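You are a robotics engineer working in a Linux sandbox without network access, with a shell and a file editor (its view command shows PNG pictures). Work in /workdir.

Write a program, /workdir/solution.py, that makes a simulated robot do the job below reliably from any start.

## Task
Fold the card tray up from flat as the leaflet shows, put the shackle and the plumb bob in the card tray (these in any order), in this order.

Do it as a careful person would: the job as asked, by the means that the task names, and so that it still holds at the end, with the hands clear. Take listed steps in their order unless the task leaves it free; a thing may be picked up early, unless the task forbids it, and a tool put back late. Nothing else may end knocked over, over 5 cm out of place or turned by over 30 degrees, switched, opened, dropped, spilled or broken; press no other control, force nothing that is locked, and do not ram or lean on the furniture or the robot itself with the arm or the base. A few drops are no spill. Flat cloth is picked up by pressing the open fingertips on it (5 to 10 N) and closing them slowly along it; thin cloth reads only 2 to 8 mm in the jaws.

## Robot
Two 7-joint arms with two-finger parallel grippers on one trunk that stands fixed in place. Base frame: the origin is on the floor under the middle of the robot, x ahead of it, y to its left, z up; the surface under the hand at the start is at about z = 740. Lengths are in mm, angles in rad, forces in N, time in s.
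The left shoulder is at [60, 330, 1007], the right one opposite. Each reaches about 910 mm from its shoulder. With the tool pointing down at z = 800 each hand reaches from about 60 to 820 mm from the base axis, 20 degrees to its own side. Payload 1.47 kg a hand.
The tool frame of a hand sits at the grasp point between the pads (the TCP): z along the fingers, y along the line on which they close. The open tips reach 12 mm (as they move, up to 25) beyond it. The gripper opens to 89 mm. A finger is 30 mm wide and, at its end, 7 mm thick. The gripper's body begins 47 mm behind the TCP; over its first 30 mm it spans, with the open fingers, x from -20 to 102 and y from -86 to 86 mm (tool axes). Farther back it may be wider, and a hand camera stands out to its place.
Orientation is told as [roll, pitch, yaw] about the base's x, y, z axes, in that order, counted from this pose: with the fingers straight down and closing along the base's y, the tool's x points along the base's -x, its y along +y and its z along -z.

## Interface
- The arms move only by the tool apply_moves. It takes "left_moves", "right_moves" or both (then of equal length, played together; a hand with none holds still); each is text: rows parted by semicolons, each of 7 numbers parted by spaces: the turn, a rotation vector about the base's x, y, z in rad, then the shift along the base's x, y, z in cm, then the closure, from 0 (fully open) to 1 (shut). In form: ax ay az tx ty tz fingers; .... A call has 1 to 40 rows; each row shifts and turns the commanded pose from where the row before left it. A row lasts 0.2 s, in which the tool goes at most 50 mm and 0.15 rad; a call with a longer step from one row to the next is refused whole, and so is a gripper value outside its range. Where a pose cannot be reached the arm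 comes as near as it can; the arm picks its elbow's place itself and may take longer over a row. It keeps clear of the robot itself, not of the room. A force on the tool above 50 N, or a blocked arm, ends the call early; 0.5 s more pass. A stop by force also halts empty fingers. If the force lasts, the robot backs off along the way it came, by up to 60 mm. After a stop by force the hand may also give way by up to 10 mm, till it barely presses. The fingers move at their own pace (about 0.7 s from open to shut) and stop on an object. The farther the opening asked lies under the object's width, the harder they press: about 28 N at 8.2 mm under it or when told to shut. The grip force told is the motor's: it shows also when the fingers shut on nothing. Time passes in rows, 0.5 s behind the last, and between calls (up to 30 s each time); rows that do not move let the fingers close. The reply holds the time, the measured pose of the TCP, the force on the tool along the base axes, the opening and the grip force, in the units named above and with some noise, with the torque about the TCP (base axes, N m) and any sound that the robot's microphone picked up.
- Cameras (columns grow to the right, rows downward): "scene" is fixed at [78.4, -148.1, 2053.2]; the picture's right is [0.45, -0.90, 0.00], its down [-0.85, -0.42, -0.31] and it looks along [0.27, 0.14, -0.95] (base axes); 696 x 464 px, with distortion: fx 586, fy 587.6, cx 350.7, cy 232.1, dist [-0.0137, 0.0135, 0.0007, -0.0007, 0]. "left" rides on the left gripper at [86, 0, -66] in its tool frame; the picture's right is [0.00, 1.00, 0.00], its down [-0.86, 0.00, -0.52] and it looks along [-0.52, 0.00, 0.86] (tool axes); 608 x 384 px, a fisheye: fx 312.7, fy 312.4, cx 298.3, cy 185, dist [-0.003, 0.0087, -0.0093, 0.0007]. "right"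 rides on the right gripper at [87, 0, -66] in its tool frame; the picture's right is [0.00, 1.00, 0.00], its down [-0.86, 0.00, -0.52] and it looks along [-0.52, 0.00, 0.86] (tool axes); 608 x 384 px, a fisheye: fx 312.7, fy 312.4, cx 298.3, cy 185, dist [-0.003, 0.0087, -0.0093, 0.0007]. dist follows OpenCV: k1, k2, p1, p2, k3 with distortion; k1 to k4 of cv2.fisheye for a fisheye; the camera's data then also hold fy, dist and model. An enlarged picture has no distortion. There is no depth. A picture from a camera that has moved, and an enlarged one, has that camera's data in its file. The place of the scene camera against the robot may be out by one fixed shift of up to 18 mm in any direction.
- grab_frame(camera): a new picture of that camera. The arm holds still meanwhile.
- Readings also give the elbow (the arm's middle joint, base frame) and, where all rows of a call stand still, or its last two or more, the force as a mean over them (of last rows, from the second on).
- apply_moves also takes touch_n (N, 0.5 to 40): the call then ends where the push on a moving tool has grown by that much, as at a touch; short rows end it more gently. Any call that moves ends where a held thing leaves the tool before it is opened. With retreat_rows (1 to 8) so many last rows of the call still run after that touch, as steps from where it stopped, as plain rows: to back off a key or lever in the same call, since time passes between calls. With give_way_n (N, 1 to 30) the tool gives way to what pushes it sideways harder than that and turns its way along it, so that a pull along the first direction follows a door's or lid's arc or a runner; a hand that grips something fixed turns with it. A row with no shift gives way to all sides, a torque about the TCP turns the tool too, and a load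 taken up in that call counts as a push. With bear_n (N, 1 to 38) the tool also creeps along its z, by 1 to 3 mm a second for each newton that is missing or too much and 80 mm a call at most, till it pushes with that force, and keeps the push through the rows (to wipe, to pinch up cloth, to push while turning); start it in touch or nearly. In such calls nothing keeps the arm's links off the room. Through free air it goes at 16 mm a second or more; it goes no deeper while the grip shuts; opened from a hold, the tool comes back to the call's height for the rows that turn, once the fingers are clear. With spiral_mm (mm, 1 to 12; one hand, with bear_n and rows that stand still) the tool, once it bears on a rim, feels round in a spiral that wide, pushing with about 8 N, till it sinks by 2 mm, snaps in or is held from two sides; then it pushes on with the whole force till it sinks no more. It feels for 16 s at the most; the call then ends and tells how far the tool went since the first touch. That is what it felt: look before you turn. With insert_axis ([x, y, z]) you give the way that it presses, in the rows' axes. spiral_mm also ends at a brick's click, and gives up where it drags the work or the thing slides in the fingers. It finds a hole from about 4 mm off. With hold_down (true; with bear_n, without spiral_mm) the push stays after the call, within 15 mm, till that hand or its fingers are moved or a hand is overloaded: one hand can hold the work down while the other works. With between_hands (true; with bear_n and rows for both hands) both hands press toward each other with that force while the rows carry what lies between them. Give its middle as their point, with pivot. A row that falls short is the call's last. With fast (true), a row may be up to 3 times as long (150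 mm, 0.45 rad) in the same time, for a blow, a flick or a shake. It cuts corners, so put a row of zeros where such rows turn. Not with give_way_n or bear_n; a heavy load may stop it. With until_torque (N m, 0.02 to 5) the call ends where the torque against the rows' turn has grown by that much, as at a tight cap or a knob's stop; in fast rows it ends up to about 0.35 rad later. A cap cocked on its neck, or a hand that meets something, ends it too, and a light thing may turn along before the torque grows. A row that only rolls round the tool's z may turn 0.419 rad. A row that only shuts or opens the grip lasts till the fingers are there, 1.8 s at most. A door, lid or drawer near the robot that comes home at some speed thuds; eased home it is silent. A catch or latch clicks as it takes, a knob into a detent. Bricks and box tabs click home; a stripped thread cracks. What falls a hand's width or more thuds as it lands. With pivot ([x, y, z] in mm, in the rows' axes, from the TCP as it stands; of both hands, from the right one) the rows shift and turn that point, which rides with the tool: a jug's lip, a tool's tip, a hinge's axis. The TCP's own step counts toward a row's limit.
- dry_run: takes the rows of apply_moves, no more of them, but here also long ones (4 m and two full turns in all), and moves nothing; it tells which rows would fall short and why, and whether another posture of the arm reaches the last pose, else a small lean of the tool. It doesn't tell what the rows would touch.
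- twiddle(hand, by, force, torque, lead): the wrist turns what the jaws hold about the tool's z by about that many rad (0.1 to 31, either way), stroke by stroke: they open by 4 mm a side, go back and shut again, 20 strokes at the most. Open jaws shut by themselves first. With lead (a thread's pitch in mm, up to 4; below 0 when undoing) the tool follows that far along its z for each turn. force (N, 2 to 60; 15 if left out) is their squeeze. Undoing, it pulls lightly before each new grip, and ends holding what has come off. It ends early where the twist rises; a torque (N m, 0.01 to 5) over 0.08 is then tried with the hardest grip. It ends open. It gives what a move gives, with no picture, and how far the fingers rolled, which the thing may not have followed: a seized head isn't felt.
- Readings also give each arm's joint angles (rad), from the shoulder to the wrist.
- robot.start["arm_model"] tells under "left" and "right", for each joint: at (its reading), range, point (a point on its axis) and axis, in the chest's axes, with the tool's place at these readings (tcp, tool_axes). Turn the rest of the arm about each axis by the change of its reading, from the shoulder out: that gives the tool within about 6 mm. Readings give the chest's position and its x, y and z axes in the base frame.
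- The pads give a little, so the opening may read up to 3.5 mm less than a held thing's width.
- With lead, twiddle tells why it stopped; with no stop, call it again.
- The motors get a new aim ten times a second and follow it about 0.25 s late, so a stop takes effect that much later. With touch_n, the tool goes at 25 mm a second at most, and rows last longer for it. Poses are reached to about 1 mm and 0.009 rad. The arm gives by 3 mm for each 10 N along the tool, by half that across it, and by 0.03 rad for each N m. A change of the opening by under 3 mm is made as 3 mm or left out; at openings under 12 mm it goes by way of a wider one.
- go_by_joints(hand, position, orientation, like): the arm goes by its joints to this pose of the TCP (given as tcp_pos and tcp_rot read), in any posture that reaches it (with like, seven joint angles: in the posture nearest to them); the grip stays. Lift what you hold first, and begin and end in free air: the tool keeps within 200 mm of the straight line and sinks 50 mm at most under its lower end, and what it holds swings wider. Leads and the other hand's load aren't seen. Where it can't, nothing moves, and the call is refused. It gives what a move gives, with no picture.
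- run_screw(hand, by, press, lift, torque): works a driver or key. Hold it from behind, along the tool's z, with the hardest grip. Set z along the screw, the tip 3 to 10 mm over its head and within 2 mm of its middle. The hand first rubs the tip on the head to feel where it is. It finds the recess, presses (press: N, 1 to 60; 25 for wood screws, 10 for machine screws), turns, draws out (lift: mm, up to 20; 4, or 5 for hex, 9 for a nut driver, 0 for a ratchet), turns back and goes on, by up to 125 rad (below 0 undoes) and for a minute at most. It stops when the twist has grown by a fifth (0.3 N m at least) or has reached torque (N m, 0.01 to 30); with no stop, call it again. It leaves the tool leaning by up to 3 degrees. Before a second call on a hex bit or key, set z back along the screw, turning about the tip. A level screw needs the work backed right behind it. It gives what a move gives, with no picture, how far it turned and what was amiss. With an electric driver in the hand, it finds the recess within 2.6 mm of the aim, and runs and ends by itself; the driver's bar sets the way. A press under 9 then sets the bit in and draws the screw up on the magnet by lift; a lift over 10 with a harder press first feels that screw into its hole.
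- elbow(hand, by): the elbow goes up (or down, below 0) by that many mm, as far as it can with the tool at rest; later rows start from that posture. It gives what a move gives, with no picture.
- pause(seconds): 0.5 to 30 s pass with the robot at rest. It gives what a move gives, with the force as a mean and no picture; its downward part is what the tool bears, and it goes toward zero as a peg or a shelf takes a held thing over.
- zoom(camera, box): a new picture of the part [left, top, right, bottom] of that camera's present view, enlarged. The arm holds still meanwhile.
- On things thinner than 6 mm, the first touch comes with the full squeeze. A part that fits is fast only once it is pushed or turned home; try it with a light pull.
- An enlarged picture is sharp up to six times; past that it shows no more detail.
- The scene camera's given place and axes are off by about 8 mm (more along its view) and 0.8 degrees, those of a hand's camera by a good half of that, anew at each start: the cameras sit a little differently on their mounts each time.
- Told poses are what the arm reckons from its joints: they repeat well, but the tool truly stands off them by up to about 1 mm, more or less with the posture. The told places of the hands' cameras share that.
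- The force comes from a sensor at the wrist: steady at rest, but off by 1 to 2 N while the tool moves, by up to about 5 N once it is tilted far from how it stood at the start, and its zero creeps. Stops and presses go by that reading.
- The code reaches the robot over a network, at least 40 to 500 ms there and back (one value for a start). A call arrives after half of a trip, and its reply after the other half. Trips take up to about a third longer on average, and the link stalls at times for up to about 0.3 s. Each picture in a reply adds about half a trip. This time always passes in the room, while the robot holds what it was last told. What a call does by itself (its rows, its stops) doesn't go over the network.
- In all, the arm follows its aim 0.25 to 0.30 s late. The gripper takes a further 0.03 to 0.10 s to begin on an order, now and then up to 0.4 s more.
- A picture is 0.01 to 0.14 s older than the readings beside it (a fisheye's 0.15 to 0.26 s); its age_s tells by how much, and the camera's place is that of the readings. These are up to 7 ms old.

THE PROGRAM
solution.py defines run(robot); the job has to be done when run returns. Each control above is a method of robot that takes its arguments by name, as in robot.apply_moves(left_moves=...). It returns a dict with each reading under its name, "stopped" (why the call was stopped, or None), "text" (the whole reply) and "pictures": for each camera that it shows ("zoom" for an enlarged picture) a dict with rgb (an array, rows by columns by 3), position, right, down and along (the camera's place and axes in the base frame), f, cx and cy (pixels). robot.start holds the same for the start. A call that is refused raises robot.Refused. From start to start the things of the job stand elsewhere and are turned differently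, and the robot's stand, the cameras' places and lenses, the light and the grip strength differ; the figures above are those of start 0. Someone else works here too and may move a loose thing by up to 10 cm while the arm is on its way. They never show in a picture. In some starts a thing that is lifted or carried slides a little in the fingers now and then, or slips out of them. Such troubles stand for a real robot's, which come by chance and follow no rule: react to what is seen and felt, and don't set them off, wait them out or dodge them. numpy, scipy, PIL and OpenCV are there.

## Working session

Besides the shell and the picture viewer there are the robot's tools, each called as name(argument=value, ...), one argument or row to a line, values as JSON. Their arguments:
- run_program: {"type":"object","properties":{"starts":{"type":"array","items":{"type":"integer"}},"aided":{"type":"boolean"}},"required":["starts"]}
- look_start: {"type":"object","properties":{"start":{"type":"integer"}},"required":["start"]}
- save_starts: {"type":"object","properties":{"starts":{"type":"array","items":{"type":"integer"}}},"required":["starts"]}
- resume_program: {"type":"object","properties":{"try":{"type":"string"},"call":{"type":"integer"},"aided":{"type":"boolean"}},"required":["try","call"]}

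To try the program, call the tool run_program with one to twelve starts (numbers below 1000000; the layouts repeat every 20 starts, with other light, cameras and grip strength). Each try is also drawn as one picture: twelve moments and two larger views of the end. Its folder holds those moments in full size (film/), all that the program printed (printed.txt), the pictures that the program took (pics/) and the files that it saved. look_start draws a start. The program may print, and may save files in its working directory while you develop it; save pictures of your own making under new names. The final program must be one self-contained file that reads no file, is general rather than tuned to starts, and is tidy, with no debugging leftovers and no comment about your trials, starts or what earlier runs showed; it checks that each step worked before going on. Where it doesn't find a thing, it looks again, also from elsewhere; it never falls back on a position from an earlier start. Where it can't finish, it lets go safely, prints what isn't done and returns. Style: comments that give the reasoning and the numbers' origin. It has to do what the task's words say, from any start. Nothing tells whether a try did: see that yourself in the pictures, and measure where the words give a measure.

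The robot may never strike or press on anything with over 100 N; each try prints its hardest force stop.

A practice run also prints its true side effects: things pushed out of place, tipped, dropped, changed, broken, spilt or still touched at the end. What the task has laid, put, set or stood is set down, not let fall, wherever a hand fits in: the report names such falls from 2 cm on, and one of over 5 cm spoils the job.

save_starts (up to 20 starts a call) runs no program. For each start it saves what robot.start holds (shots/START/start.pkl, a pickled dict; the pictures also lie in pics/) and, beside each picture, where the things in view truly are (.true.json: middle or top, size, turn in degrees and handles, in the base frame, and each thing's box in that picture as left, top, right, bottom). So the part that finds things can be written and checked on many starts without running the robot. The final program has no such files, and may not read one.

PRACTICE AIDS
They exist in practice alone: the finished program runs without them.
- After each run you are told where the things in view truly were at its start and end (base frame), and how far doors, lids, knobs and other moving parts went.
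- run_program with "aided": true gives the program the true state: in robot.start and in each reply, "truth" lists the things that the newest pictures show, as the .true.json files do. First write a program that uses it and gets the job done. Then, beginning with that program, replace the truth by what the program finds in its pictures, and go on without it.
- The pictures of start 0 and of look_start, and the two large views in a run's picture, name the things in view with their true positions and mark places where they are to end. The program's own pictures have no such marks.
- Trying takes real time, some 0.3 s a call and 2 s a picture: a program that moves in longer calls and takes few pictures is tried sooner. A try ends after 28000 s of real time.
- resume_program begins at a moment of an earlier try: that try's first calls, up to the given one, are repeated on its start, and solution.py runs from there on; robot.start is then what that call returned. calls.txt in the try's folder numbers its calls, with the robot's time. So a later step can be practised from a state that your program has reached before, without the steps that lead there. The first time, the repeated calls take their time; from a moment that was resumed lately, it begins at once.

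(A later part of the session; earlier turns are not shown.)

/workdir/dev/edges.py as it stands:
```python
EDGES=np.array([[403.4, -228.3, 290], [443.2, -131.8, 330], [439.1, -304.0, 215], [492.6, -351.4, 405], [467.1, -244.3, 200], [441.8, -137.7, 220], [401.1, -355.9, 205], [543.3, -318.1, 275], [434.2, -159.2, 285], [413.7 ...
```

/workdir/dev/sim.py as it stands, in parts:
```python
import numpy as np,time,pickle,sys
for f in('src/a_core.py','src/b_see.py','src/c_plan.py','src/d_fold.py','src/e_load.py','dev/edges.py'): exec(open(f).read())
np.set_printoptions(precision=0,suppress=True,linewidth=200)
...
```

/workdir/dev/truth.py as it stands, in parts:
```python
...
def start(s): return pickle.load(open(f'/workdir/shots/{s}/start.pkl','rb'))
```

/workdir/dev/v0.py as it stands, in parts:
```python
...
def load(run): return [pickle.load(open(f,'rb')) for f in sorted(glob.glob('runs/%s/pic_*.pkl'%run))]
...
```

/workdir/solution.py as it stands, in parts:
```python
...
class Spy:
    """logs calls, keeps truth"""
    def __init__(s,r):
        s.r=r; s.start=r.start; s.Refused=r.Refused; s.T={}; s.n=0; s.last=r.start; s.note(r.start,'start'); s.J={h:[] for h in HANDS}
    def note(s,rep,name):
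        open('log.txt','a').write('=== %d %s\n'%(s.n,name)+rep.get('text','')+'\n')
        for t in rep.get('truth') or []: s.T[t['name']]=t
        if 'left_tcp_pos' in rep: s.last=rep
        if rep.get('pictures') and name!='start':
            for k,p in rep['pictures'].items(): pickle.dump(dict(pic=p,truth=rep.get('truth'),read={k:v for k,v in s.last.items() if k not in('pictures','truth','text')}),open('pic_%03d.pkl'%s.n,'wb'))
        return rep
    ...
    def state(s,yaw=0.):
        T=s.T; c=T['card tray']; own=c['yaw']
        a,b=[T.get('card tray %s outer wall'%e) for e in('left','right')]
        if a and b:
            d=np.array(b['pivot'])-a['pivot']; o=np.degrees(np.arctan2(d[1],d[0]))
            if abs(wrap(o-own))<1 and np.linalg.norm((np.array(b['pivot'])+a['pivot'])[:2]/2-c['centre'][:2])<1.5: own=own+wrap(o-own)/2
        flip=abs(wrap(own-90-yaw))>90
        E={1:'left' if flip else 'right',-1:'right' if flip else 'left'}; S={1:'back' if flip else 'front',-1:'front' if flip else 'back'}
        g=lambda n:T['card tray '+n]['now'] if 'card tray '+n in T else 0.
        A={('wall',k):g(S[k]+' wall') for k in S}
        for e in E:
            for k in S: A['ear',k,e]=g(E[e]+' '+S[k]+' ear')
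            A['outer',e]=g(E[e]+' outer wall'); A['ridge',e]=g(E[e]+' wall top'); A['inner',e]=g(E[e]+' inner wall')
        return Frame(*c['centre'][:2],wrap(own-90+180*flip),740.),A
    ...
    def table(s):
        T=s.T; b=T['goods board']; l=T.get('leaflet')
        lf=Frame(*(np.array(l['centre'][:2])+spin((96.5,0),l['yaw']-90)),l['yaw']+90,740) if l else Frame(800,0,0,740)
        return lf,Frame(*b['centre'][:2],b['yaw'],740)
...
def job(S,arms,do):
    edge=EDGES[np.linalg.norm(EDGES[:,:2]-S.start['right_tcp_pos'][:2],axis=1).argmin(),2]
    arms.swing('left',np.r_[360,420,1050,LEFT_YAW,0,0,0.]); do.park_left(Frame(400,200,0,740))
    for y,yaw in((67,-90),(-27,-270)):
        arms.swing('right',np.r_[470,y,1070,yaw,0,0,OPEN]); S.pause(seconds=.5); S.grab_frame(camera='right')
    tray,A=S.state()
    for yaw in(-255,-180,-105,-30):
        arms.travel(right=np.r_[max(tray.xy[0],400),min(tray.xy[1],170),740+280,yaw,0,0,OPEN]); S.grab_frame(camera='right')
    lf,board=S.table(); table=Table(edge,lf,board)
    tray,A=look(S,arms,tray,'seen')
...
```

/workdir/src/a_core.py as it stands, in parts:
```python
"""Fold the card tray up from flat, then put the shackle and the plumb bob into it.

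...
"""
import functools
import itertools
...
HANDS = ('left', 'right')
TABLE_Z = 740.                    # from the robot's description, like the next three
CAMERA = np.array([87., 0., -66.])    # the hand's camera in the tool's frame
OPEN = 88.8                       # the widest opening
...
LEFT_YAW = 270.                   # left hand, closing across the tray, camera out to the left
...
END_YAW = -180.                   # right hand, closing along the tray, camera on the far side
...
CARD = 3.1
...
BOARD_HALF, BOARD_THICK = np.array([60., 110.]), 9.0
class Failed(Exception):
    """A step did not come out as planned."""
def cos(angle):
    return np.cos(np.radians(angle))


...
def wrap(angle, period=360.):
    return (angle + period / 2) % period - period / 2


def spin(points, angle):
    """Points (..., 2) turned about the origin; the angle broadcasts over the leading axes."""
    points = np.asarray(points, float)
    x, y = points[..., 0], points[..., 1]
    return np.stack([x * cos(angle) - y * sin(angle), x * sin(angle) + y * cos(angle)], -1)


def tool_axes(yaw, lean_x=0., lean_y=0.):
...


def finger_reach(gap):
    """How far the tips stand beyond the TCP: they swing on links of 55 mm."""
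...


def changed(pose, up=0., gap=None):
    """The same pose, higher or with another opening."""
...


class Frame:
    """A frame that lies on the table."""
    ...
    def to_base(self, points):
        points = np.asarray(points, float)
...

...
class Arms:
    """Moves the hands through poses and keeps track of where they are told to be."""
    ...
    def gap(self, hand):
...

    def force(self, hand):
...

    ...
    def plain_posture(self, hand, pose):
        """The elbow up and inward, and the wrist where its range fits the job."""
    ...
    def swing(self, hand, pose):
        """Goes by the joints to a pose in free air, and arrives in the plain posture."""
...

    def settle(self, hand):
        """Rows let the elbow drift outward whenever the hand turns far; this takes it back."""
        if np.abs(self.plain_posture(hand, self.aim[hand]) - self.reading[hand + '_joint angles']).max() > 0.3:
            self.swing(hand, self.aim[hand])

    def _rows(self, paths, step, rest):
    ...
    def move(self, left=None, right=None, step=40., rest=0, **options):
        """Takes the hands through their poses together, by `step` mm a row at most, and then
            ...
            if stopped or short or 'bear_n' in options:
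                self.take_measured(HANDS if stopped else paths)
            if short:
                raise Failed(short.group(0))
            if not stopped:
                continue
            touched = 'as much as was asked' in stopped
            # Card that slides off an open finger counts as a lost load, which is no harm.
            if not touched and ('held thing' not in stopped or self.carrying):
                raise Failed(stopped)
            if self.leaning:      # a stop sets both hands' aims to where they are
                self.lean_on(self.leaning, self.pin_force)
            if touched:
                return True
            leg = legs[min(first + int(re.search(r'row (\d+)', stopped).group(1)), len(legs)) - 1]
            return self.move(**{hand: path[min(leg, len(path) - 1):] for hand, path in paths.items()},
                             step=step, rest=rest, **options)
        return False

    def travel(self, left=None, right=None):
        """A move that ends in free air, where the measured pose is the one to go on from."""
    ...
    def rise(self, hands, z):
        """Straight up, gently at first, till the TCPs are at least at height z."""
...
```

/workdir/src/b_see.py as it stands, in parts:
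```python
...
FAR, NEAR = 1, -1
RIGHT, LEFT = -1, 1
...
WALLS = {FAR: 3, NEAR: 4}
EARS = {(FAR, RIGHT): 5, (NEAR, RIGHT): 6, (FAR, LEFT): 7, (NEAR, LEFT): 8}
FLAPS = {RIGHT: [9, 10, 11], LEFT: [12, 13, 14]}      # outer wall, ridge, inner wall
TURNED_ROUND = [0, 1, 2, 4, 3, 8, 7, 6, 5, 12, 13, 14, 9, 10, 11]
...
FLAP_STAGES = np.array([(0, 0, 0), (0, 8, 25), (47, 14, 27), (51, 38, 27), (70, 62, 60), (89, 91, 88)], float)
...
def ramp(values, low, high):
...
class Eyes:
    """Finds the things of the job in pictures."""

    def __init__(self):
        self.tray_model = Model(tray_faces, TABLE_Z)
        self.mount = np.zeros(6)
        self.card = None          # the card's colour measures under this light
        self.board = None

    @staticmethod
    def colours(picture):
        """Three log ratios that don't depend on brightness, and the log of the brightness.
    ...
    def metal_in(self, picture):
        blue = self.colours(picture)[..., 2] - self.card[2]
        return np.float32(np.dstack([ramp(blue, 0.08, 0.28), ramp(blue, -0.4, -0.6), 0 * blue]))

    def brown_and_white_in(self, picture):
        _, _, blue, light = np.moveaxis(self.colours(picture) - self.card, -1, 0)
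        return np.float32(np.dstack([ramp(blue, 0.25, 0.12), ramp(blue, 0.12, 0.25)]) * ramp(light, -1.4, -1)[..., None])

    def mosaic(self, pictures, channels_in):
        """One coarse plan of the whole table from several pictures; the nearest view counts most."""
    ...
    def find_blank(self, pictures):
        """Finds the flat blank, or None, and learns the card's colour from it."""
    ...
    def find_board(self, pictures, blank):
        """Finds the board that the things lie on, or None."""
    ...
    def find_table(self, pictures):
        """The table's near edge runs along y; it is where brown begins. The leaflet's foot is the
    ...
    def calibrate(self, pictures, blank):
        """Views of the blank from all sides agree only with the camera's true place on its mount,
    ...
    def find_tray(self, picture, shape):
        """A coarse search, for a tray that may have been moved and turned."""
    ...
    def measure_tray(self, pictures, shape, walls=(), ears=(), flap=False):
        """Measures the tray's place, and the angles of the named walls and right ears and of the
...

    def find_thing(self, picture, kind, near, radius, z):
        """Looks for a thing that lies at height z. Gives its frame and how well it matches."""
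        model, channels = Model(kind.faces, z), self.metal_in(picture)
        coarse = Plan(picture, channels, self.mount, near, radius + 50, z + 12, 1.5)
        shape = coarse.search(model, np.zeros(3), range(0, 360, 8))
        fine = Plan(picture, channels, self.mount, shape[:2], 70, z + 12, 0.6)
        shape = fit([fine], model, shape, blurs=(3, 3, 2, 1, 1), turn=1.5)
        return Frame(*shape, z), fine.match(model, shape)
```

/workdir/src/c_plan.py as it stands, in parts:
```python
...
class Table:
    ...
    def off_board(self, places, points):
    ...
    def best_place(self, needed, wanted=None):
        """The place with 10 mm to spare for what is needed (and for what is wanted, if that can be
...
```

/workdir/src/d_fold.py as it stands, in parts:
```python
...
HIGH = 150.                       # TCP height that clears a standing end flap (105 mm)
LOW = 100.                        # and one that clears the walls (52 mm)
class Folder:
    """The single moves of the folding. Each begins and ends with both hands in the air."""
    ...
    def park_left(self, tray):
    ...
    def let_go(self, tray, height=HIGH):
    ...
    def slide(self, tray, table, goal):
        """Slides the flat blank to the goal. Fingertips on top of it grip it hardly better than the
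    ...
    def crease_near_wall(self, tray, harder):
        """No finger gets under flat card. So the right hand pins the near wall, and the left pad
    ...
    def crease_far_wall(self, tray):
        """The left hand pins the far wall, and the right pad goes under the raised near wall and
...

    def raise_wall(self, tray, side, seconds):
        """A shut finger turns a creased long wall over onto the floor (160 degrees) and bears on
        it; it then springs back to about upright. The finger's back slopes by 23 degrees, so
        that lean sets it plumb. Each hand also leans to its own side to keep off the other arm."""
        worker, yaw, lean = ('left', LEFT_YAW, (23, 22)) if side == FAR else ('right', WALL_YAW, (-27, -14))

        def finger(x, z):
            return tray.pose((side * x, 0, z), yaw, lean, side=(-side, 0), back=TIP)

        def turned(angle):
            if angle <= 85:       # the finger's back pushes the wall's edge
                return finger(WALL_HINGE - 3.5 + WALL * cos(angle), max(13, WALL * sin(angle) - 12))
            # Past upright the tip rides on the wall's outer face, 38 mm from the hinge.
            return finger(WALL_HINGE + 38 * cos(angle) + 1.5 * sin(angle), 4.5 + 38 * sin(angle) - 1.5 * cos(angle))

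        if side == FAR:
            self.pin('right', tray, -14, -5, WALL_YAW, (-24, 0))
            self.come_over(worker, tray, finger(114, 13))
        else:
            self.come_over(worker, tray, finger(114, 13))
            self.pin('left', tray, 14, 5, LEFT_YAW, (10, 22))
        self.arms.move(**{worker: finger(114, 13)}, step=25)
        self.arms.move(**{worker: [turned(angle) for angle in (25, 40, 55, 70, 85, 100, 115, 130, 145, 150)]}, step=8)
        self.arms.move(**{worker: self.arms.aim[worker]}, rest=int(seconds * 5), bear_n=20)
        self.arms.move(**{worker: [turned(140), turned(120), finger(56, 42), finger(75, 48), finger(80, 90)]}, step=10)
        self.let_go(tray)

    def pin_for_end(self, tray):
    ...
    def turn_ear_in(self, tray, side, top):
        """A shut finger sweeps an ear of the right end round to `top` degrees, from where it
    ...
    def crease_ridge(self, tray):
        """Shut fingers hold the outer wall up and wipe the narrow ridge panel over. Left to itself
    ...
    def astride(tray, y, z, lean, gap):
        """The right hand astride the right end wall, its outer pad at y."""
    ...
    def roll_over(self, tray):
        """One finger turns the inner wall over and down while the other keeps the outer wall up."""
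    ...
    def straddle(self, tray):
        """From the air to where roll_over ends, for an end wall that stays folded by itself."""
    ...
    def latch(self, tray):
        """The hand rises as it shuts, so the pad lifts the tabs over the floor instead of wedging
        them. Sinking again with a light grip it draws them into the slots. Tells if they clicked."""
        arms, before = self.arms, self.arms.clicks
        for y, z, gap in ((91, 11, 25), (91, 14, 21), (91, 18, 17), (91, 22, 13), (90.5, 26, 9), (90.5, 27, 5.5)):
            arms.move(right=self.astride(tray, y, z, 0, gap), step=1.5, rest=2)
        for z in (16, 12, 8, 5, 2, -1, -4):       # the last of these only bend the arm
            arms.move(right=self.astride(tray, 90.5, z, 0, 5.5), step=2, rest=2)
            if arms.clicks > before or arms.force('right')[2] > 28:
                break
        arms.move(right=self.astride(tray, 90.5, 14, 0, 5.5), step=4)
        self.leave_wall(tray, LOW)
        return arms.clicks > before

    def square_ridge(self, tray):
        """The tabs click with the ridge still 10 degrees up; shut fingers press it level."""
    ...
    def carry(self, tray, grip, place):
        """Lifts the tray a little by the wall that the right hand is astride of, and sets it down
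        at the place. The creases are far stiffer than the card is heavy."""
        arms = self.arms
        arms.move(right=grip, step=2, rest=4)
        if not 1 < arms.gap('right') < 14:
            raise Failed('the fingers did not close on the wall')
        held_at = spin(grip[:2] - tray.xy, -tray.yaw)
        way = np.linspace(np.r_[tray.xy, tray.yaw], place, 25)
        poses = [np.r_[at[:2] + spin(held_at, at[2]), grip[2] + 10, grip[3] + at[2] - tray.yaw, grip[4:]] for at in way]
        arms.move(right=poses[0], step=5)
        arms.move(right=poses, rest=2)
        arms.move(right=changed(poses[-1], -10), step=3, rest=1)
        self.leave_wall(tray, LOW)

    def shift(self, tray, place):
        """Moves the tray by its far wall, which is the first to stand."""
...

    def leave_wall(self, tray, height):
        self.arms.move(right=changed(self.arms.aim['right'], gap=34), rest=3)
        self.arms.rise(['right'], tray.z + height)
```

```bash
cd /workdir; cat > src/e_load.py <<'E'
# ---------------------------------------------------------------------------------------------
# Loading

# Each thing lies across the tray, whose inside is 110 by 158 mm. width: between the pads;
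# offset: from the thing's middle to its frame; head: the side that its pin's head stands out to;
# berth: how far from the tray's middle it goes; lean: of the hand, away from the end wall.
Kind = collections.namedtuple('Kind', 'name faces width offset head berth lean')
KINDS = (Kind('shackle', shackle_faces, 45, 0, -1, 21, 0), Kind('plumb bob', bob_faces, 28, 5, 1, 38, 8))
TIPS_UP = 2.5                     # fingertips over what a thing lies on
CARRY = 66.                       # a carried thing's height: 14 mm over the tray's walls


class Loader:
    """Takes a thing with the right hand and sets it down in the tray."""

    def __init__(self, arms):
        self.arms = arms

    @staticmethod
    def grip(kind, at):
        """The pose that holds a thing across its middle. Of the two yaws that do so, this one is
        farther from the ends of the wrist's range."""
        return at.pose((0, 0, TIPS_UP), wrap(at.yaw + 130, 180) - 130 - at.yaw, gap=kind.width)

    def hover(self, kind, at):
        """Comes to where the hand's camera has the thing in the middle of its picture."""
        pose = changed(self.grip(kind, at), 75, OPEN)
        self.arms.travel(right=changed(pose, 60))
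        self.arms.settle('right')
        self.arms.travel(right=pose)

    def take(self, kind, at):
        arms = self.arms
        pose = changed(self.grip(kind, at), gap=kind.width + 22)
        arms.move(right=changed(pose, 32), step=25, rest=1)
        if arms.move(right=pose, step=5, touch_n=6):
            if arms.aim['right'][2] - pose[2] > BOARD_THICK:      # a finger on the board's rim does no harm
                raise Failed('a finger met something beside the ' + kind.name)
            pose = changed(arms.aim['right'], 2)
        arms.move(right=changed(pose, gap=kind.width - 14), rest=4)
        if not self.holds(kind):
            raise Failed('the fingers did not close on the ' + kind.name)
        arms.carrying = True

    def holds(self, kind):
        return abs(self.arms.gap('right') - kind.width + 2) < 6    # the pads give about 2 mm

    def bring(self, kind, at, tray, half):
        """Carries the held thing over the left (1) or right (-1) half of the tray; with half 0,
        over the one that its head points to. Gives the thing's frame there."""
        arms = self.arms
        held = arms.aim['right']
        yaw = wrap(tray.yaw + 130, 180) - 130
        facing = np.sign(cos(at.yaw + yaw - held[3] - tray.yaw))
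        half = half or facing * kind.head
        spot = np.array([facing * kind.offset, half * kind.berth, CARRY])
        over = tray.pose(spot + (0, 0, TIPS_UP), yaw - tray.yaw, (0, -half * kind.lean), kind.width)
        over = changed(over, gap=held[6])
        lifted = changed(held, CARRY - (at.z - tray.z))
        arms.move(right=lifted, step=15)
        # First toward the robot, then along the table: that way passes in front of the leaflet.
        # The hand turns only over the tray, where that can't take its elbow outward.
        arms.move(right=[np.r_[min(lifted[0], over[0]), lifted[1:]], np.r_[over[:3], lifted[3:]], over], step=30, rest=2)
        if not self.holds(kind):
            raise Failed('the ' + kind.name + ' slipped out')
        x, y, z = tray.to_base(spot)
        return Frame(x, y, tray.yaw + 90 - 90 * facing, z)

    def lower(self, depth, shift=(0, 0)):
        """Shifts the held thing and lowers it till it touches. Gives how far it sank."""
        over = self.arms.aim['right'] + np.r_[shift, np.zeros(5)]
        self.arms.move(right=over, step=10)
        self.arms.move(right=[changed(over, 15 - depth), changed(over, -6 - depth)], step=4, touch_n=3)
        return over[2] - self.arms.aim['right'][2]

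    def release(self):
        """The fingers open only a little, to keep off the tray's walls and what lies in it."""
        self.arms.carrying = False
        self.arms.move(right=changed(self.arms.aim['right'], gap=self.arms.gap('right') + 10), rest=3)
        self.arms.rise(['right'], TABLE_Z + HIGH)


E
cat > src/f_job.py <<'E'
# ---------------------------------------------------------------------------------------------
# The job

# Views of the whole table: the camera's x, y and height, and the hand's lean. They keep the
# fingers above the leaflet, which is 270 mm tall, and fill in what the fingers hide in each other.
OVERVIEW = ((520, -160, 430, -35), (540, -160, 410, -19), (540, 150, 410, -19), (520, 150, 430, -35))
WIDER_OVERVIEW = ((500, 0, 430, -42), (560, -300, 410, -19), (480, 0, 390, -10))
SEEN = 0.5                        # the match that counts as found; a false one stays under 0.35


class Job:
    """Does the steps in order, and looks after each whether it worked."""

    def __init__(self, robot):
        self.robot, self.arms, self.eyes = robot, Arms(robot), Eyes()
        self.folder, self.loader = Folder(self.arms), Loader(self.arms)
        self.table = self.shape = None
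        self.views = []           # the newest pictures of the tray
        self.to_do = ['fold the tray'] + ['put the %s in it' % kind.name for kind in KINDS]

    @property
    def tray(self):
        return Frame(*self.shape[:3], TABLE_Z)

    def grab(self):
        return self.robot.grab_frame(camera='right')['pictures']['right']

    @staticmethod
    def viewpoint(x, y, height, lean=0., yaw=END_YAW):
        return np.r_[(x, y, TABLE_Z + height) - tool_axes(yaw, lean) @ CAMERA, yaw, lean, 0, OPEN]

    def picture(self, pose):
        self.arms.travel(right=pose)
        self.arms.settle('right')
        return self.grab()

    def picture_of(self, spot):
        """The camera is tilted by 31 degrees; this lean puts the spot in the fingerless upper part."""
        return self.picture(self.viewpoint(spot[0] + 10, spot[1], 320, -19))

    def pictures_of_tray(self):
        """One from above for the tray's place, and one from aslant for the angles of its panels."""
        return [self.picture_of(self.shape), self.picture(self.viewpoint(*self.shape[:2] + (120, -100), 260))]

    def survey(self):
        """Finds everything, and how the camera sits on its mount."""
        self.arms.swing('left', np.r_[360., 420, TABLE_Z + 310, LEFT_YAW, 0, 0, 0])
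        self.folder.park_left(Frame(400, 200, 0, TABLE_Z))
        self.arms.swing('right', self.viewpoint(*OVERVIEW[0]))
        pictures = []
        for views in (OVERVIEW, WIDER_OVERVIEW):
            pictures += [self.picture(self.viewpoint(*view)) for view in views]
            self.shape = self.eyes.find_blank(pictures)
            if self.shape is not None and self.eyes.find_board(pictures, self.shape):
                break
        else:
            raise Failed('the flat blank or the board is not in sight')
        above = (max(self.shape[0], 400), min(self.shape[1], 170), TABLE_Z + 280)    # clear of the left arm
        around = [self.picture(np.r_[above, yaw, 0, 0, OPEN]) for yaw in (-255, -180, -105, -30)]
        self.shape = self.eyes.calibrate(around + self.pictures_of_tray(), self.shape)
        self.eyes.find_board(pictures, self.shape)
        self.table = self.eyes.find_table(pictures + around)
        self.look()

    def look(self, **creases):
        """Measures the tray anew. If it isn't where it was left, the search widens."""
        for views in ((), OVERVIEW[1:3], WIDER_OVERVIEW, ()):
            self.views = self.pictures_of_tray()
            shape, match = self.eyes.measure_tray(self.views, self.shape, **creases)
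            if match > 0.68 and np.abs(shape - self.shape)[:2].max() < 40:
                self.shape = shape
                return
            pictures = self.views[:1] + [self.picture(self.viewpoint(*view)) for view in views]
            found = [self.eyes.measure_tray([picture], self.eyes.find_tray(picture, self.shape)) for picture in pictures]
            self.shape = max(found, key=lambda result: result[1])[0]
        raise Failed('the tray is not in sight')

    def recover(self, error):
        """After a move that went wrong: sets down what is held and lifts both hands clear."""
        print('Trying again:', error)
        arms = self.arms
        if arms.carrying:
            arms.carrying = False
            self.loader.lower(arms.aim['right'][2] - TABLE_Z - 25)
            self.loader.release()
        self.folder.let_go(self.tray)

    def repeat(self, what, done, act, **creases):
        """Does a step, again and harder if need be, till the pictures show that it is done."""
        for attempt in range(4):
            self.place_tray()
            try:
                act(attempt)
            except Failed as error:
                self.recover(error)
            self.look(**creases)
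            if done():
                return
        raise Failed(what)

    def place_tray(self):
        """Brings the tray to where there is room for the next steps, unless it is there."""
        table, folder = self.table, self.folder
        room = table.room_for_ends if self.shape[WALLS[NEAR]] > 60 else table.room_for_walls
        goal = table.best_place(room, table.room_for_ends)
        for _ in range(6):
            if abs(wrap(self.shape[2] - goal[2])) > 90:
                self.turn_frame()
            self.shape[2] = wrap(self.shape[2])
            if (np.abs(self.shape[:3] - goal) < (30, 40, 6)).all() and room(self.shape[:3]) > min(room(goal) - 8, 2):
                return
            try:
                if self.shape[WALLS[FAR]] > 60:
                    folder.shift(self.tray, goal)
                    self.shape[:3] = goal
                else:
                    self.shape[:3] = folder.slide(self.tray, table, goal)
            except Failed as error:
                self.recover(error)
            self.look()
        raise Failed('the tray could not be brought to a free place')

    def turn_frame(self):
        self.shape = self.shape[TURNED_ROUND]
        self.shape[2] = wrap(self.shape[2] + 180)
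E
python3 - <<'E'
def sub(f,a,b):
    s=open(f).read(); assert s.count(a)==1,(f,a,s.count(a)); open(f,'w').write(s.replace(a,b))
sub('src/a_core.py','import functools','import collections\nimport functools')
sub('src/b_see.py','''        blue = self.colours(picture)[..., 2] - self.card[2]
        return np.float32(np.dstack([ramp(blue, 0.08, 0.28), ramp(blue, -0.4, -0.6), 0 * blue]))
''','''        _, _, blue, light = np.moveaxis(self.colours(picture) - self.card, -1, 0)
        steel = ramp(blue, 0.08, 0.28) * ramp(light, -1.5, -1.1)      # the fingers are grey too, but nearly black
        return np.float32(np.dstack([steel, ramp(blue, -0.4, -0.6), 0 * blue]))
''')
E
python3 - <<'E'
import pickle,numpy as np,cv2
for n in (323,342,355):
    p=pickle.load(open('/workdir/runs/045_start5/pic_%d.pkl'%n,'rb'))['pic']; g=np.log(p['rgb'][...,1]+4.)
    print(n,'finger',np.percentile(g[250:300,165:185],[10,50,90]).round(2),'mid',np.percentile(g[140:190,280:325],[2,10,50,90]).round(2),'wood',np.median(g[30:60,20:100]).round(2))
E
```

```text
323 finger [3.4  3.56 3.61] mid [4.2  4.38 4.74 5.2 ] wood 4.74
342 finger [3.4  3.5  3.56] mid [4.08 4.39 4.93 5.24] wood 4.8
355 finger [3.71 3.76 3.81] mid [4.14 4.34 4.68 5.08] wood 4.93
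```

```bash
cd /workdir; cat > src/f_job.py <<'E'
# ---------------------------------------------------------------------------------------------
# The job

# Views of the whole table: the camera's x, y and height, and the hand's lean. They keep the
# fingers above the leaflet, which is 270 mm tall, and fill in what the fingers hide in each other.
OVERVIEW = ((520, -160, 430, -35), (540, -160, 410, -19), (540, 150, 410, -19), (520, 150, 430, -35))
WIDER_OVERVIEW = ((500, 0, 430, -42), (560, -300, 410, -19), (480, 0, 390, -10))
SEEN = 0.5                        # the match that counts as found; a false one stays under 0.35


class Job:
    """Does the steps in order, and looks after each whether it worked."""

    def __init__(self, robot):
        self.robot, self.arms, self.eyes = robot, Arms(robot), Eyes()
        self.folder, self.loader = Folder(self.arms), Loader(self.arms)
        self.table = self.shape = None
        self.views = []           # the newest pictures of the tray
        self.folded = False
        self.missing = KINDS

    @property
    def tray(self):
        return Frame(*self.shape[:3], TABLE_Z)

    def grab(self):
        return self.robot.grab_frame(camera='right')['pictures']['right']

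    def picture(self, x, y, height, lean=0., yaw=END_YAW):
        """A picture with the camera at that height over (x, y)."""
        self.arms.fly('right', np.r_[(x, y, TABLE_Z + height) - tool_axes(yaw, lean) @ CAMERA, yaw, lean, 0, OPEN])
        return self.grab()

    def picture_of(self, spot):
        """The camera is tilted by 31 degrees; a lean of 19 puts the spot well above the fingers in
        the picture. Far spots are seen aslant, which keeps the hand off the leaflet."""
        x = min(spot[0] + 10, 560)
        return self.picture(x, spot[1], 320, -19 - np.degrees(np.arctan2(spot[0] + 10 - x, 320)))

    def pictures_of_tray(self):
        """One from above for the tray's place, and one from aslant for the angles of its panels."""
        return [self.picture_of(self.shape), self.picture(*self.shape[:2] + (120, -100), 260)]

    def survey(self):
        """Finds everything, and how the camera sits on its mount."""
        self.arms.fly('left', np.r_[360., 420, TABLE_Z + 310, LEFT_YAW, 0, 0, 0])
        self.folder.park_left(Frame(400, 200, 0, TABLE_Z))
        pictures = []
        for views in (OVERVIEW, WIDER_OVERVIEW):
            pictures += [self.picture(*view) for view in views]
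            self.shape = self.eyes.find_blank(pictures)
            if self.shape is not None and self.eyes.find_board(pictures, self.shape):
                break
        else:
            raise Failed('the flat blank or the board is not in sight')
        above = np.array([max(self.shape[0], 400), min(self.shape[1], 170)])      # clear of the left arm
        around = [self.picture(*above - spin((CAMERA[0], 0), yaw), 346, 0, yaw) for yaw in (-30, -105, -180, -255)]
        self.views = self.pictures_of_tray()
        self.shape = self.eyes.calibrate(around + self.views, self.shape)
        self.table = self.eyes.find_table(pictures + around)
        self.look()

    def face_tray(self):
        """Names the tray's sides and ends by where they are now."""
        if abs(wrap(self.shape[2])) > 90:
            self.shape = self.shape[TURNED_ROUND]
        self.shape[2] = wrap(self.shape[2], 180)

    def look(self, **creases):
        """Measures the tray anew. If it isn't where it was left, the search widens."""
        for views in ((), OVERVIEW[1:3], WIDER_OVERVIEW, ()):
            self.face_tray()
            self.views = self.pictures_of_tray()
            shape, match = self.eyes.measure_tray(self.views, self.shape, **creases)
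            if match > 0.68 and np.abs(shape - self.shape)[:2].max() < 40:
                self.shape = shape
                return
            pictures = self.views[:1] + [self.picture(*view) for view in views]
            found = [self.eyes.measure_tray([picture], self.eyes.find_tray(picture, self.shape)) for picture in pictures]
            self.shape = max(found, key=lambda result: result[1])[0]
        raise Failed('the tray is not in sight')

    def let_go(self):
        """Sets down what is held, and lifts both hands clear."""
        if self.arms.carrying:
            self.loader.lower(self.arms.aim['right'][2] - TABLE_Z - finger_reach(0))
            self.loader.release()
        self.arms.rise(HANDS, TABLE_Z + HIGH)

    def attempt(self, act, *arguments):
        """A move that goes wrong is broken off; the next look tells what it has left."""
        try:
            act(*arguments)
        except Failed as error:
            print('Broken off:', error)
            self.let_go()
            self.folder.park_left(self.tray)

    def repeat(self, trouble, act, done, **creases):
        """Does a step, again and harder if need be, till the pictures show that it is done."""
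        for harder in range(4):
            self.place_tray()
            self.attempt(act, harder)
            self.look(**creases)
            if done():
                return
        raise Failed(trouble)

    def place_tray(self):
        """Brings the tray to where there is room for the next steps, unless it is there."""
        def bring():
            if self.shape[WALLS[FAR]] > 60:
                self.folder.shift(self.tray, goal)
                self.shape[:3] = goal
            else:
                self.shape[:3] = self.folder.slide(self.tray, self.table, goal)

        room = self.table.room_for_ends if self.shape[WALLS[NEAR]] > 60 else self.table.room_for_walls
        goal = self.table.best_place(room, self.table.room_for_ends)
        for _ in range(7):
            if (np.abs(self.shape[:3] - goal) < (30, 40, 6)).all() and room(self.shape[:3]) > min(room(goal) - 8, 2):
                return
            self.attempt(bring)
            self.look()
        raise Failed('the tray could not be brought to a free place')

    def fold(self):
        def turn_round(_):
            goal = self.table.best_place(self.table.room_for_ends)
            self.folder.turn_round(self.tray, goal)
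            self.shape[:3] = goal + (0, 0, 180)

        # A crease that took stands at about 20 degrees, a raised wall at 95.
        self.repeat('the near wall takes no crease', lambda harder: self.folder.crease_near_wall(self.tray, harder),
                    lambda: self.shape[WALLS[NEAR]] > 10, walls=[NEAR])
        self.repeat('the far wall takes no crease', lambda _: self.folder.crease_far_wall(self.tray),
                    lambda: self.shape[WALLS[FAR]] > 8, walls=WALLS)
        for side in WALLS:
            self.repeat('a long wall does not stand', lambda _: self.folder.raise_wall(self.tray, side),
                        lambda: self.shape[WALLS[side]] > 85, walls=[side])
        self.fold_end()
        self.repeat('the tray could not be turned round', turn_round, lambda: self.shape[FLAPS[LEFT][0]] > 80)
        self.fold_end()
        self.folded = True

    def fold_end(self):
        """Folds the right end: the ears in, then the end wall up, over them and into its slots."""
        def open_ears():
            return [side for side in WALLS if self.shape[EARS[side, RIGHT]] < 78]

        def turn_ears(harder):
            folder.pin_for_end(self.tray)
            for side in open_ears():
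                folder.turn_ear_in(self.tray, side, 160 + 3 * harder)
            folder.let_go(self.tray)

        def raise_flap(harder):
            folder.pin_for_end(self.tray)
            folder.raise_flap(self.tray, harder)
            folder.let_go(self.tray)

        def close_flap(_):
            folder.pin_for_end(self.tray)
            if self.shape[FLAPS[RIGHT]].sum() > 235:      # of 270: it is wedged short of the slots
                folder.straddle(self.tray)
            else:
                folder.crease_ridge(self.tray)
                folder.roll_over(self.tray)
            folder.latch(self.tray)
            if self.arms.clicks > clicks:
                folder.square_ridge(self.tray)
            folder.let_go(self.tray)

        folder, clicks, outer = self.folder, self.arms.clicks, FLAPS[RIGHT][0]
        self.repeat('an ear does not stay in', turn_ears, lambda: not open_ears(), ears=WALLS)
        self.shape[list(WALLS.values())] = 89.    # the ears have drawn the walls upright
        self.repeat('an end flap does not rise', raise_flap, lambda: self.shape[outer] > 33, flap=True)
        self.repeat('the tabs do not click into their slots', close_flap,
                    lambda: self.arms.clicks > clicks and self.shape[outer] > 80, flap=True)
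        self.shape[FLAPS[RIGHT]] = FLAP_STAGES[-1]

    def load(self):
        def put_in(kind, half):
            at = self.pick_up(kind)
            held = self.loader.bring(kind, at, self.tray, half)
            # It may have slid in the fingers, and then it would come down on a wall.
            seen, match = self.eyes.find_thing(self.grab(), kind, held.xy, 20, held.z)
            slid = spin(seen.xy - held.xy, -held.yaw)[0] if match > SEEN else 0.
            self.loader.lower(CARRY - CARD, spin((-np.clip(slid, -30, 30), 0), held.yaw))
            self.loader.release()

        inside = {}
        for turn in range(9):
            self.missing = [kind for kind in KINDS if kind not in inside]
            if not self.missing:
                return
            # In turns, because one thing may be in the way of the other.
            self.attempt(put_in, self.missing[turn % len(self.missing)], -np.sign(sum(inside.values())))
            self.look()
            inside = self.contents()
        raise Failed('a thing could not be put in')

    def contents(self):
        """The things that lie in the tray, each with its place along it."""
        inside = {}
        for kind in KINDS:
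            at, match = self.eyes.find_thing(self.views[0], kind, self.tray.xy, 70, TABLE_Z + CARD)
            place = spin(at.xy - self.tray.xy, -self.tray.yaw)
            if match > SEEN and (np.abs(place) < (45, 70)).all():
                inside[kind] = place[1]
        return inside

    def lying(self, picture, kind, spot, radius):
        """The frame of a thing that lies on the board or on the table, or None."""
        at, match = self.eyes.find_thing(picture, kind, spot, radius, TABLE_Z + BOARD_THICK)
        if self.table.off_board(np.r_[at.xy, 0], [(0, 0)]) > 0:
            at, match = self.eyes.find_thing(picture, kind, at.xy, 20, TABLE_Z)
        return at if match > SEEN else None

    def pick_up(self, kind):
        """Finds a thing, from the board to the tray, and grips it once it lies still under the hand."""
        board = self.table.board.xy
        for spot in (board, (board + self.tray.xy) / 2, board + (90, -90), board - (70, 90), self.tray.xy):
            at = self.lying(self.picture_of(spot), kind, spot, 170)
            for _ in range(3):
                if at is None:
                    break
                self.loader.hover(kind, at)
                before, at = at, self.lying(self.grab(), kind, at.xy, 110)
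                if at and np.linalg.norm(at.xy - before.xy) < 15 and abs(wrap(at.yaw - before.yaw)) < 15:
                    self.loader.take(kind, at)
                    return at
        raise Failed('the %s is not in sight' % kind.name)


def run(robot):
    job = Job(robot)
    try:
        job.survey()
        job.fold()
        job.load()
    except (Failed, robot.Refused) as error:
        left = ['the tray is not folded'] * (not job.folded) + ['the %s is not in it' % kind.name for kind in job.missing]
        print('Not done: %s (%s).' % (', '.join(left), error))
        with contextlib.suppress(Failed, robot.Refused):
            job.let_go()
E
python3 - <<'E'
def sub(f,a,b):
    s=open(f).read(); assert s.count(a)==1,(f,a,s.count(a)); open(f,'w').write(s.replace(a,b))
sub('src/a_core.py','import collections\n','import collections\nimport contextlib\n')
sub('src/b_see.py','ramp(light, -1.5, -1.1) ','ramp(light, -1.3, -1.0) ')
sub('src/a_core.py','''    def settle(self, hand):
        """Rows let the elbow drift outward whenever the hand turns far; this takes it back."""
        if np.abs(self.plain_posture(hand, self.aim[hand]) - self.reading[hand + '_joint angles']).max() > 0.3:
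            self.swing(hand, self.aim[hand])
''','''    def fly(self, hand, pose):
        """Goes to a pose high over the table. Rows let the elbow drift outward whenever the hand
        turns far, so far turns go by the joints, and so does an arm that has drifted."""
        now = self.aim[hand]
        turns_far = abs(pose[3] - now[3]) > 45
        self.travel(**{hand: changed(now, max(0, pose[2] - now[2]), pose[6]) if turns_far else pose})
        if turns_far or np.abs(self.plain_posture(hand, pose) - self.reading[hand + '_joint angles']).max() > 0.3:
            self.swing(hand, pose)
''')
sub('src/a_core.py','''            if not touched and ('held thing' not in stopped or self.carrying):
                raise Failed(stopped)
''','''            if not touched and ('held thing' not in stopped or self.carrying):
                self.carrying &= 'held thing' not in stopped
                raise Failed(stopped)
''')
sub('src/e_load.py','''        self.arms.travel(right=changed(pose, 60))
        self.arms.settle('right')
''','''        self.arms.fly('right', changed(pose, 60))
''')
sub('src/e_load.py','''        arms.move(right=changed(pose, 32), step=25, rest=1)
        if arms.move(right=pose, step=5, touch_n=6):
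''','''        arms.move(right=changed(pose, 60), rest=1)
        if arms.move(right=pose, step=5, touch_n=6):
''')
sub('src/e_load.py','''            raise Failed('the ' + kind.name + ' slipped out')''','''            arms.carrying = False
            raise Failed('the ' + kind.name + ' slipped out')''')
sub('src/d_fold.py','def raise_wall(self, tray, side, seconds):','def raise_wall(self, tray, side):')
sub('src/d_fold.py','rest=int(seconds * 5), bear_n=20)','rest=75, bear_n=20)      # for 15 s')
sub('src/d_fold.py','''        arms, before = self.arms, self.arms.clicks
        for y, z, gap in ((91, 11, 25), (91, 14, 21), (91, 18, 17), (91, 22, 13), (90.5, 26, 9), (90.5, 27, 5.5)):
            arms.move(right=self.astride(tray, y, z, 0, gap), step=1.5, rest=2)
        for z in (16, 12, 8, 5, 2, -1, -4):       # the last of these only bend the arm
            arms.move(right=self.astride(tray, 90.5, z, 0, 5.5), step=2, rest=2)
            if arms.clicks > before or arms.force('right')[2] > 28:
                break
        arms.move(right=self.astride(tray, 90.5, 14, 0, 5.5), step=4)
        self.leave_wall(tray, LOW)
        return arms.clicks > before
''','''        arms, before = self.arms, self.arms.clicks
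        with self.on_wall():
            for y, z, gap in ((91, 11, 25), (91, 14, 21), (91, 18, 17), (91, 22, 13), (90.5, 26, 9), (90.5, 27, 5.5)):
                arms.move(right=self.astride(tray, y, z, 0, gap), step=1.5, rest=2)
            for z in (16, 12, 8, 5, 2, -1, -4):       # the last of these only bend the arm
                arms.move(right=self.astride(tray, 90.5, z, 0, 5.5), step=2, rest=2)
                if arms.clicks > before or arms.force('right')[2] > 28:
                    break
            arms.move(right=self.astride(tray, 90.5, 14, 0, 5.5), step=4)
''')
sub('src/d_fold.py',"into the slots. Tells if they clicked.","into the slots, where they click.")
sub('src/d_fold.py','''        arms.move(right=grip, step=2, rest=4)
        if not 1 < arms.gap('right') < 14:
            raise Failed('the fingers did not close on the wall')
        held_at''','''        held_at''')
sub('src/d_fold.py','''        arms.move(right=poses[0], step=5)
        arms.move(right=poses, rest=2)
        arms.move(right=changed(poses[-1], -10), step=3, rest=1)
        self.leave_wall(tray, LOW)
''','''        with self.on_wall():
            arms.move(right=grip, step=2, rest=4)
            if not 1 < arms.gap('right') < 14:
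                raise Failed('the fingers did not close on the wall')
            arms.move(right=poses[0], step=5)
            arms.move(right=poses, rest=2)
            arms.move(right=changed(poses[-1], -10), step=3, touch_n=5)
''')
sub('src/d_fold.py','''    def leave_wall(self, tray, height):
        self.arms.move(right=changed(self.arms.aim['right'], gap=34), rest=3)
        self.arms.rise(['right'], tray.z + height)
''','''    @contextlib.contextmanager
    def on_wall(self):
        """Whatever happens while the right hand grips a wall, it opens before it rises."""
        try:
            yield
        finally:
            self.arms.move(right=changed(self.arms.aim['right'], gap=34), rest=3)
            self.arms.rise(['right'], TABLE_Z + LOW)
''')
E
cat > dev/spy.py <<'E'


import pickle, time
np.set_printoptions(precision=1,suppress=True,linewidth=200)
class Spy:
    """logs calls, keeps truth"""
    def __init__(s,r):
        s.r=r; s.start=r.start; s.Refused=r.Refused; s.T={}; s.n=0; s.last=r.start; s.note(r.start,'start'); s.J={h:[] for h in HANDS}
    def note(s,rep,name):
        open('log.txt','a').write('=== %d %s\n'%(s.n,name)+rep.get('text','')+'\n')
        for t in rep.get('truth') or []:
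            o=s.T.get(t['name'])
            if o and t['name'] in('shackle','plumb bob','leaflet','goods board','card tray') and np.linalg.norm(np.subtract(o['centre'],t['centre']))>8: open('moves.txt','a').write('%d %s %s %.0f -> %s %.0f\n'%(s.n,t['name'],o['centre'],o['yaw'],t['centre'],t['yaw']))
            s.T[t['name']]=t
        if 'left_tcp_pos' in rep: s.last=rep
        if rep.get('pictures') and name!='start':
            for k,p in rep['pictures'].items(): pickle.dump(dict(pic=p,truth=rep.get('truth'),read={k:v for k,v in s.last.items() if k not in('pictures','truth','text')}),open('pic_%03d.pkl'%s.n,'wb'))
        return rep
    def __getattr__(s,k):
        def f(**kw):
            s.n+=1; rep=s.note(getattr(s.r,k)(**kw),k)
            if 'left_tcp_pos' in rep:
                for h in HANDS: s.J[h].append(list(rep[h+'_joint angles'])+[rep[h+'_elbow'][1]])
            return rep
        return f
    def state(s,yaw=0.):
        T=s.T; c=T['card tray']; own=c['yaw']
        a,b=[T.get('card tray %s outer wall'%e) for e in('left','right')]
        if a and b:
            d=np.array(b['pivot'])-a['pivot']; o=np.degrees(np.arctan2(d[1],d[0]))
            if abs(wrap(o-own))<1 and np.linalg.norm((np.array(b['pivot'])+a['pivot'])[:2]/2-c['centre'][:2])<1.5: own=own+wrap(o-own)/2
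        flip=abs(wrap(own-90-yaw))>90
        E={1:'left' if flip else 'right',-1:'right' if flip else 'left'}; S={1:'back' if flip else 'front',-1:'front' if flip else 'back'}
        g=lambda n:T['card tray '+n]['now'] if 'card tray '+n in T else 0.
        v=np.zeros(15); v[:3]=*c['centre'][:2],wrap(own-90+180*flip-yaw)+yaw
        for k,i in WALLS.items(): v[i]=g(S[k]+' wall')
        for (k,e),i in EARS.items(): v[i]=g(E[e]+' '+S[k]+' ear')
        for e,i in FLAPS.items(): v[i]=g(E[e]+' outer wall'),g(E[e]+' wall top'),g(E[e]+' inner wall')
        return v
    def flags(s):
        J={h:np.array(s.J[h] or [[0,0,0,2,0,1,0,0]]) for h in HANDS}; s.J={h:[] for h in HANDS}
        return ' '.join(['J4<%.1f'%J['left'][:,3].max()]*int(J['left'][:,3].max()>2.9)+['elb%.0f'%J['right'][:,7].min()]*int(J['right'][:,7].min()<-335))
    def table(s):
        T=s.T; b=T['goods board']; l=T.get('leaflet')
        lf=Frame(*(np.array(l['centre'][:2])+spin((96.5,0),l['yaw']-90)),l['yaw']+90,740) if l else Frame(800,0,0,740)
        return lf,Frame(*b['centre'][:2],b['yaw'],740)
def note(*a): open('notes.txt','a').write(' '.join(map(str,a))+'\n')
I=lambda v:','.join('%.0f'%x for x in v)
def _wrap(cls,name,after):
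    f=getattr(cls,name)
    def g(self,*a,**k):
        t=time.process_time(); r=f(self,*a,**k); after(self,r,time.process_time()-t,*a,**k); return r
    setattr(cls,name,g)
SPY=[None]
def _looked(j,r,t,**k):
    S=SPY[0]; m=j.shape; o='%d look @%s W%s E%s F%s'%(S.n,I(m[:3]),I(m[3:5]),I(m[5:7]),I(m[9:12]))
    if 'card tray' in S.T:
        tr=S.state(m[2]); o+=' | err %s W%s E%s F%s'%((m-tr)[:3],I(tr[3:5]),I(tr[5:7]),I(tr[9:12]))
    note(o,S.flags())
def _surveyed(j,r,t):
    S=SPY[0]; T=j.table; o='survey edge %.0f lf %s board %s mount %s card %s'%(T.edge,I([*T.leaflet.xy,T.leaflet.yaw]),I([*T.board.xy,T.board.yaw]),j.eyes.mount,j.eyes.card.round(2).tolist())
    if S.T:
        lf,bo=S.table(); o+=' | err edge %.0f lf %.0f/%.0f board %s/%.0f'%(T.edge-EDGES[np.linalg.norm(EDGES[:,:2]-S.start['right_tcp_pos'][:2],axis=1).argmin(),2],spin(T.leaflet.xy-lf.xy,-lf.yaw)[0],wrap(T.leaflet.yaw-lf.yaw),I(T.board.xy-bo.xy),wrap(T.board.yaw-bo.yaw-90,180))
    note(o)
def _thing(e,r,t,pic,kind,near,rad,z):
    S=SPY[0]; F,q=r; o='   %d %s r%d z%.0f %s q%.2f'%(S.n,kind.name,rad,z,I([*F.xy,F.yaw]),q)
    if kind.name in S.T:
        tt=S.T[kind.name]; yaw=tt['yaw']+90*(kind is KINDS[0]); o+=' | err %s/%.0f z%.0f'%(I(spin(F.xy-tt['centre'][:2],-yaw)-((0,5),(5,0))[kind is KINDS[1]]),wrap(F.yaw-yaw),tt['centre'][2])
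    note(o)
_wrap(Job,'look',_looked); _wrap(Job,'survey',_surveyed); _wrap(Eyes,'find_thing',_thing)
_wrap(Eyes,'measure_tray',lambda e,r,t,p,*a,**k: note('   m%d %s q%.2f %.0fs'%(len(p),I(r[0][:3]),r[1],t)) if r[1]<.75 or len(p)==1 else None)
_wrap(Loader,'lower',lambda l,r,t,d,sh=(0,0): note('   lower %.1f shift %s gap %.1f'%(r-d,I(sh),l.arms.gap('right'))))
_wrap(Folder,'slide',lambda f,r,t,*a: note('   slide to',I(r)))
_run=run
def run(robot):
    SPY[0]=Spy(robot); _run(SPY[0]); note('end',SPY[0].n,SPY[0].last['t'])
E
cat > dev/noload.py <<'E'
Job.fold=lambda s: s.place_tray()
E
cat > mkd <<'E'
#!/bin/bash
cd /workdir; ./mk src/a_core.py src/b_see.py src/c_plan.py src/d_fold.py src/e_load.py src/f_job.py dev/spy.py dev/edges.py "$@"
E
chmod +x mkd; ./mkd dev/noload.py; python3 -m pyflakes solution.py 2>/dev/null | head
```

```text
(no output)
```

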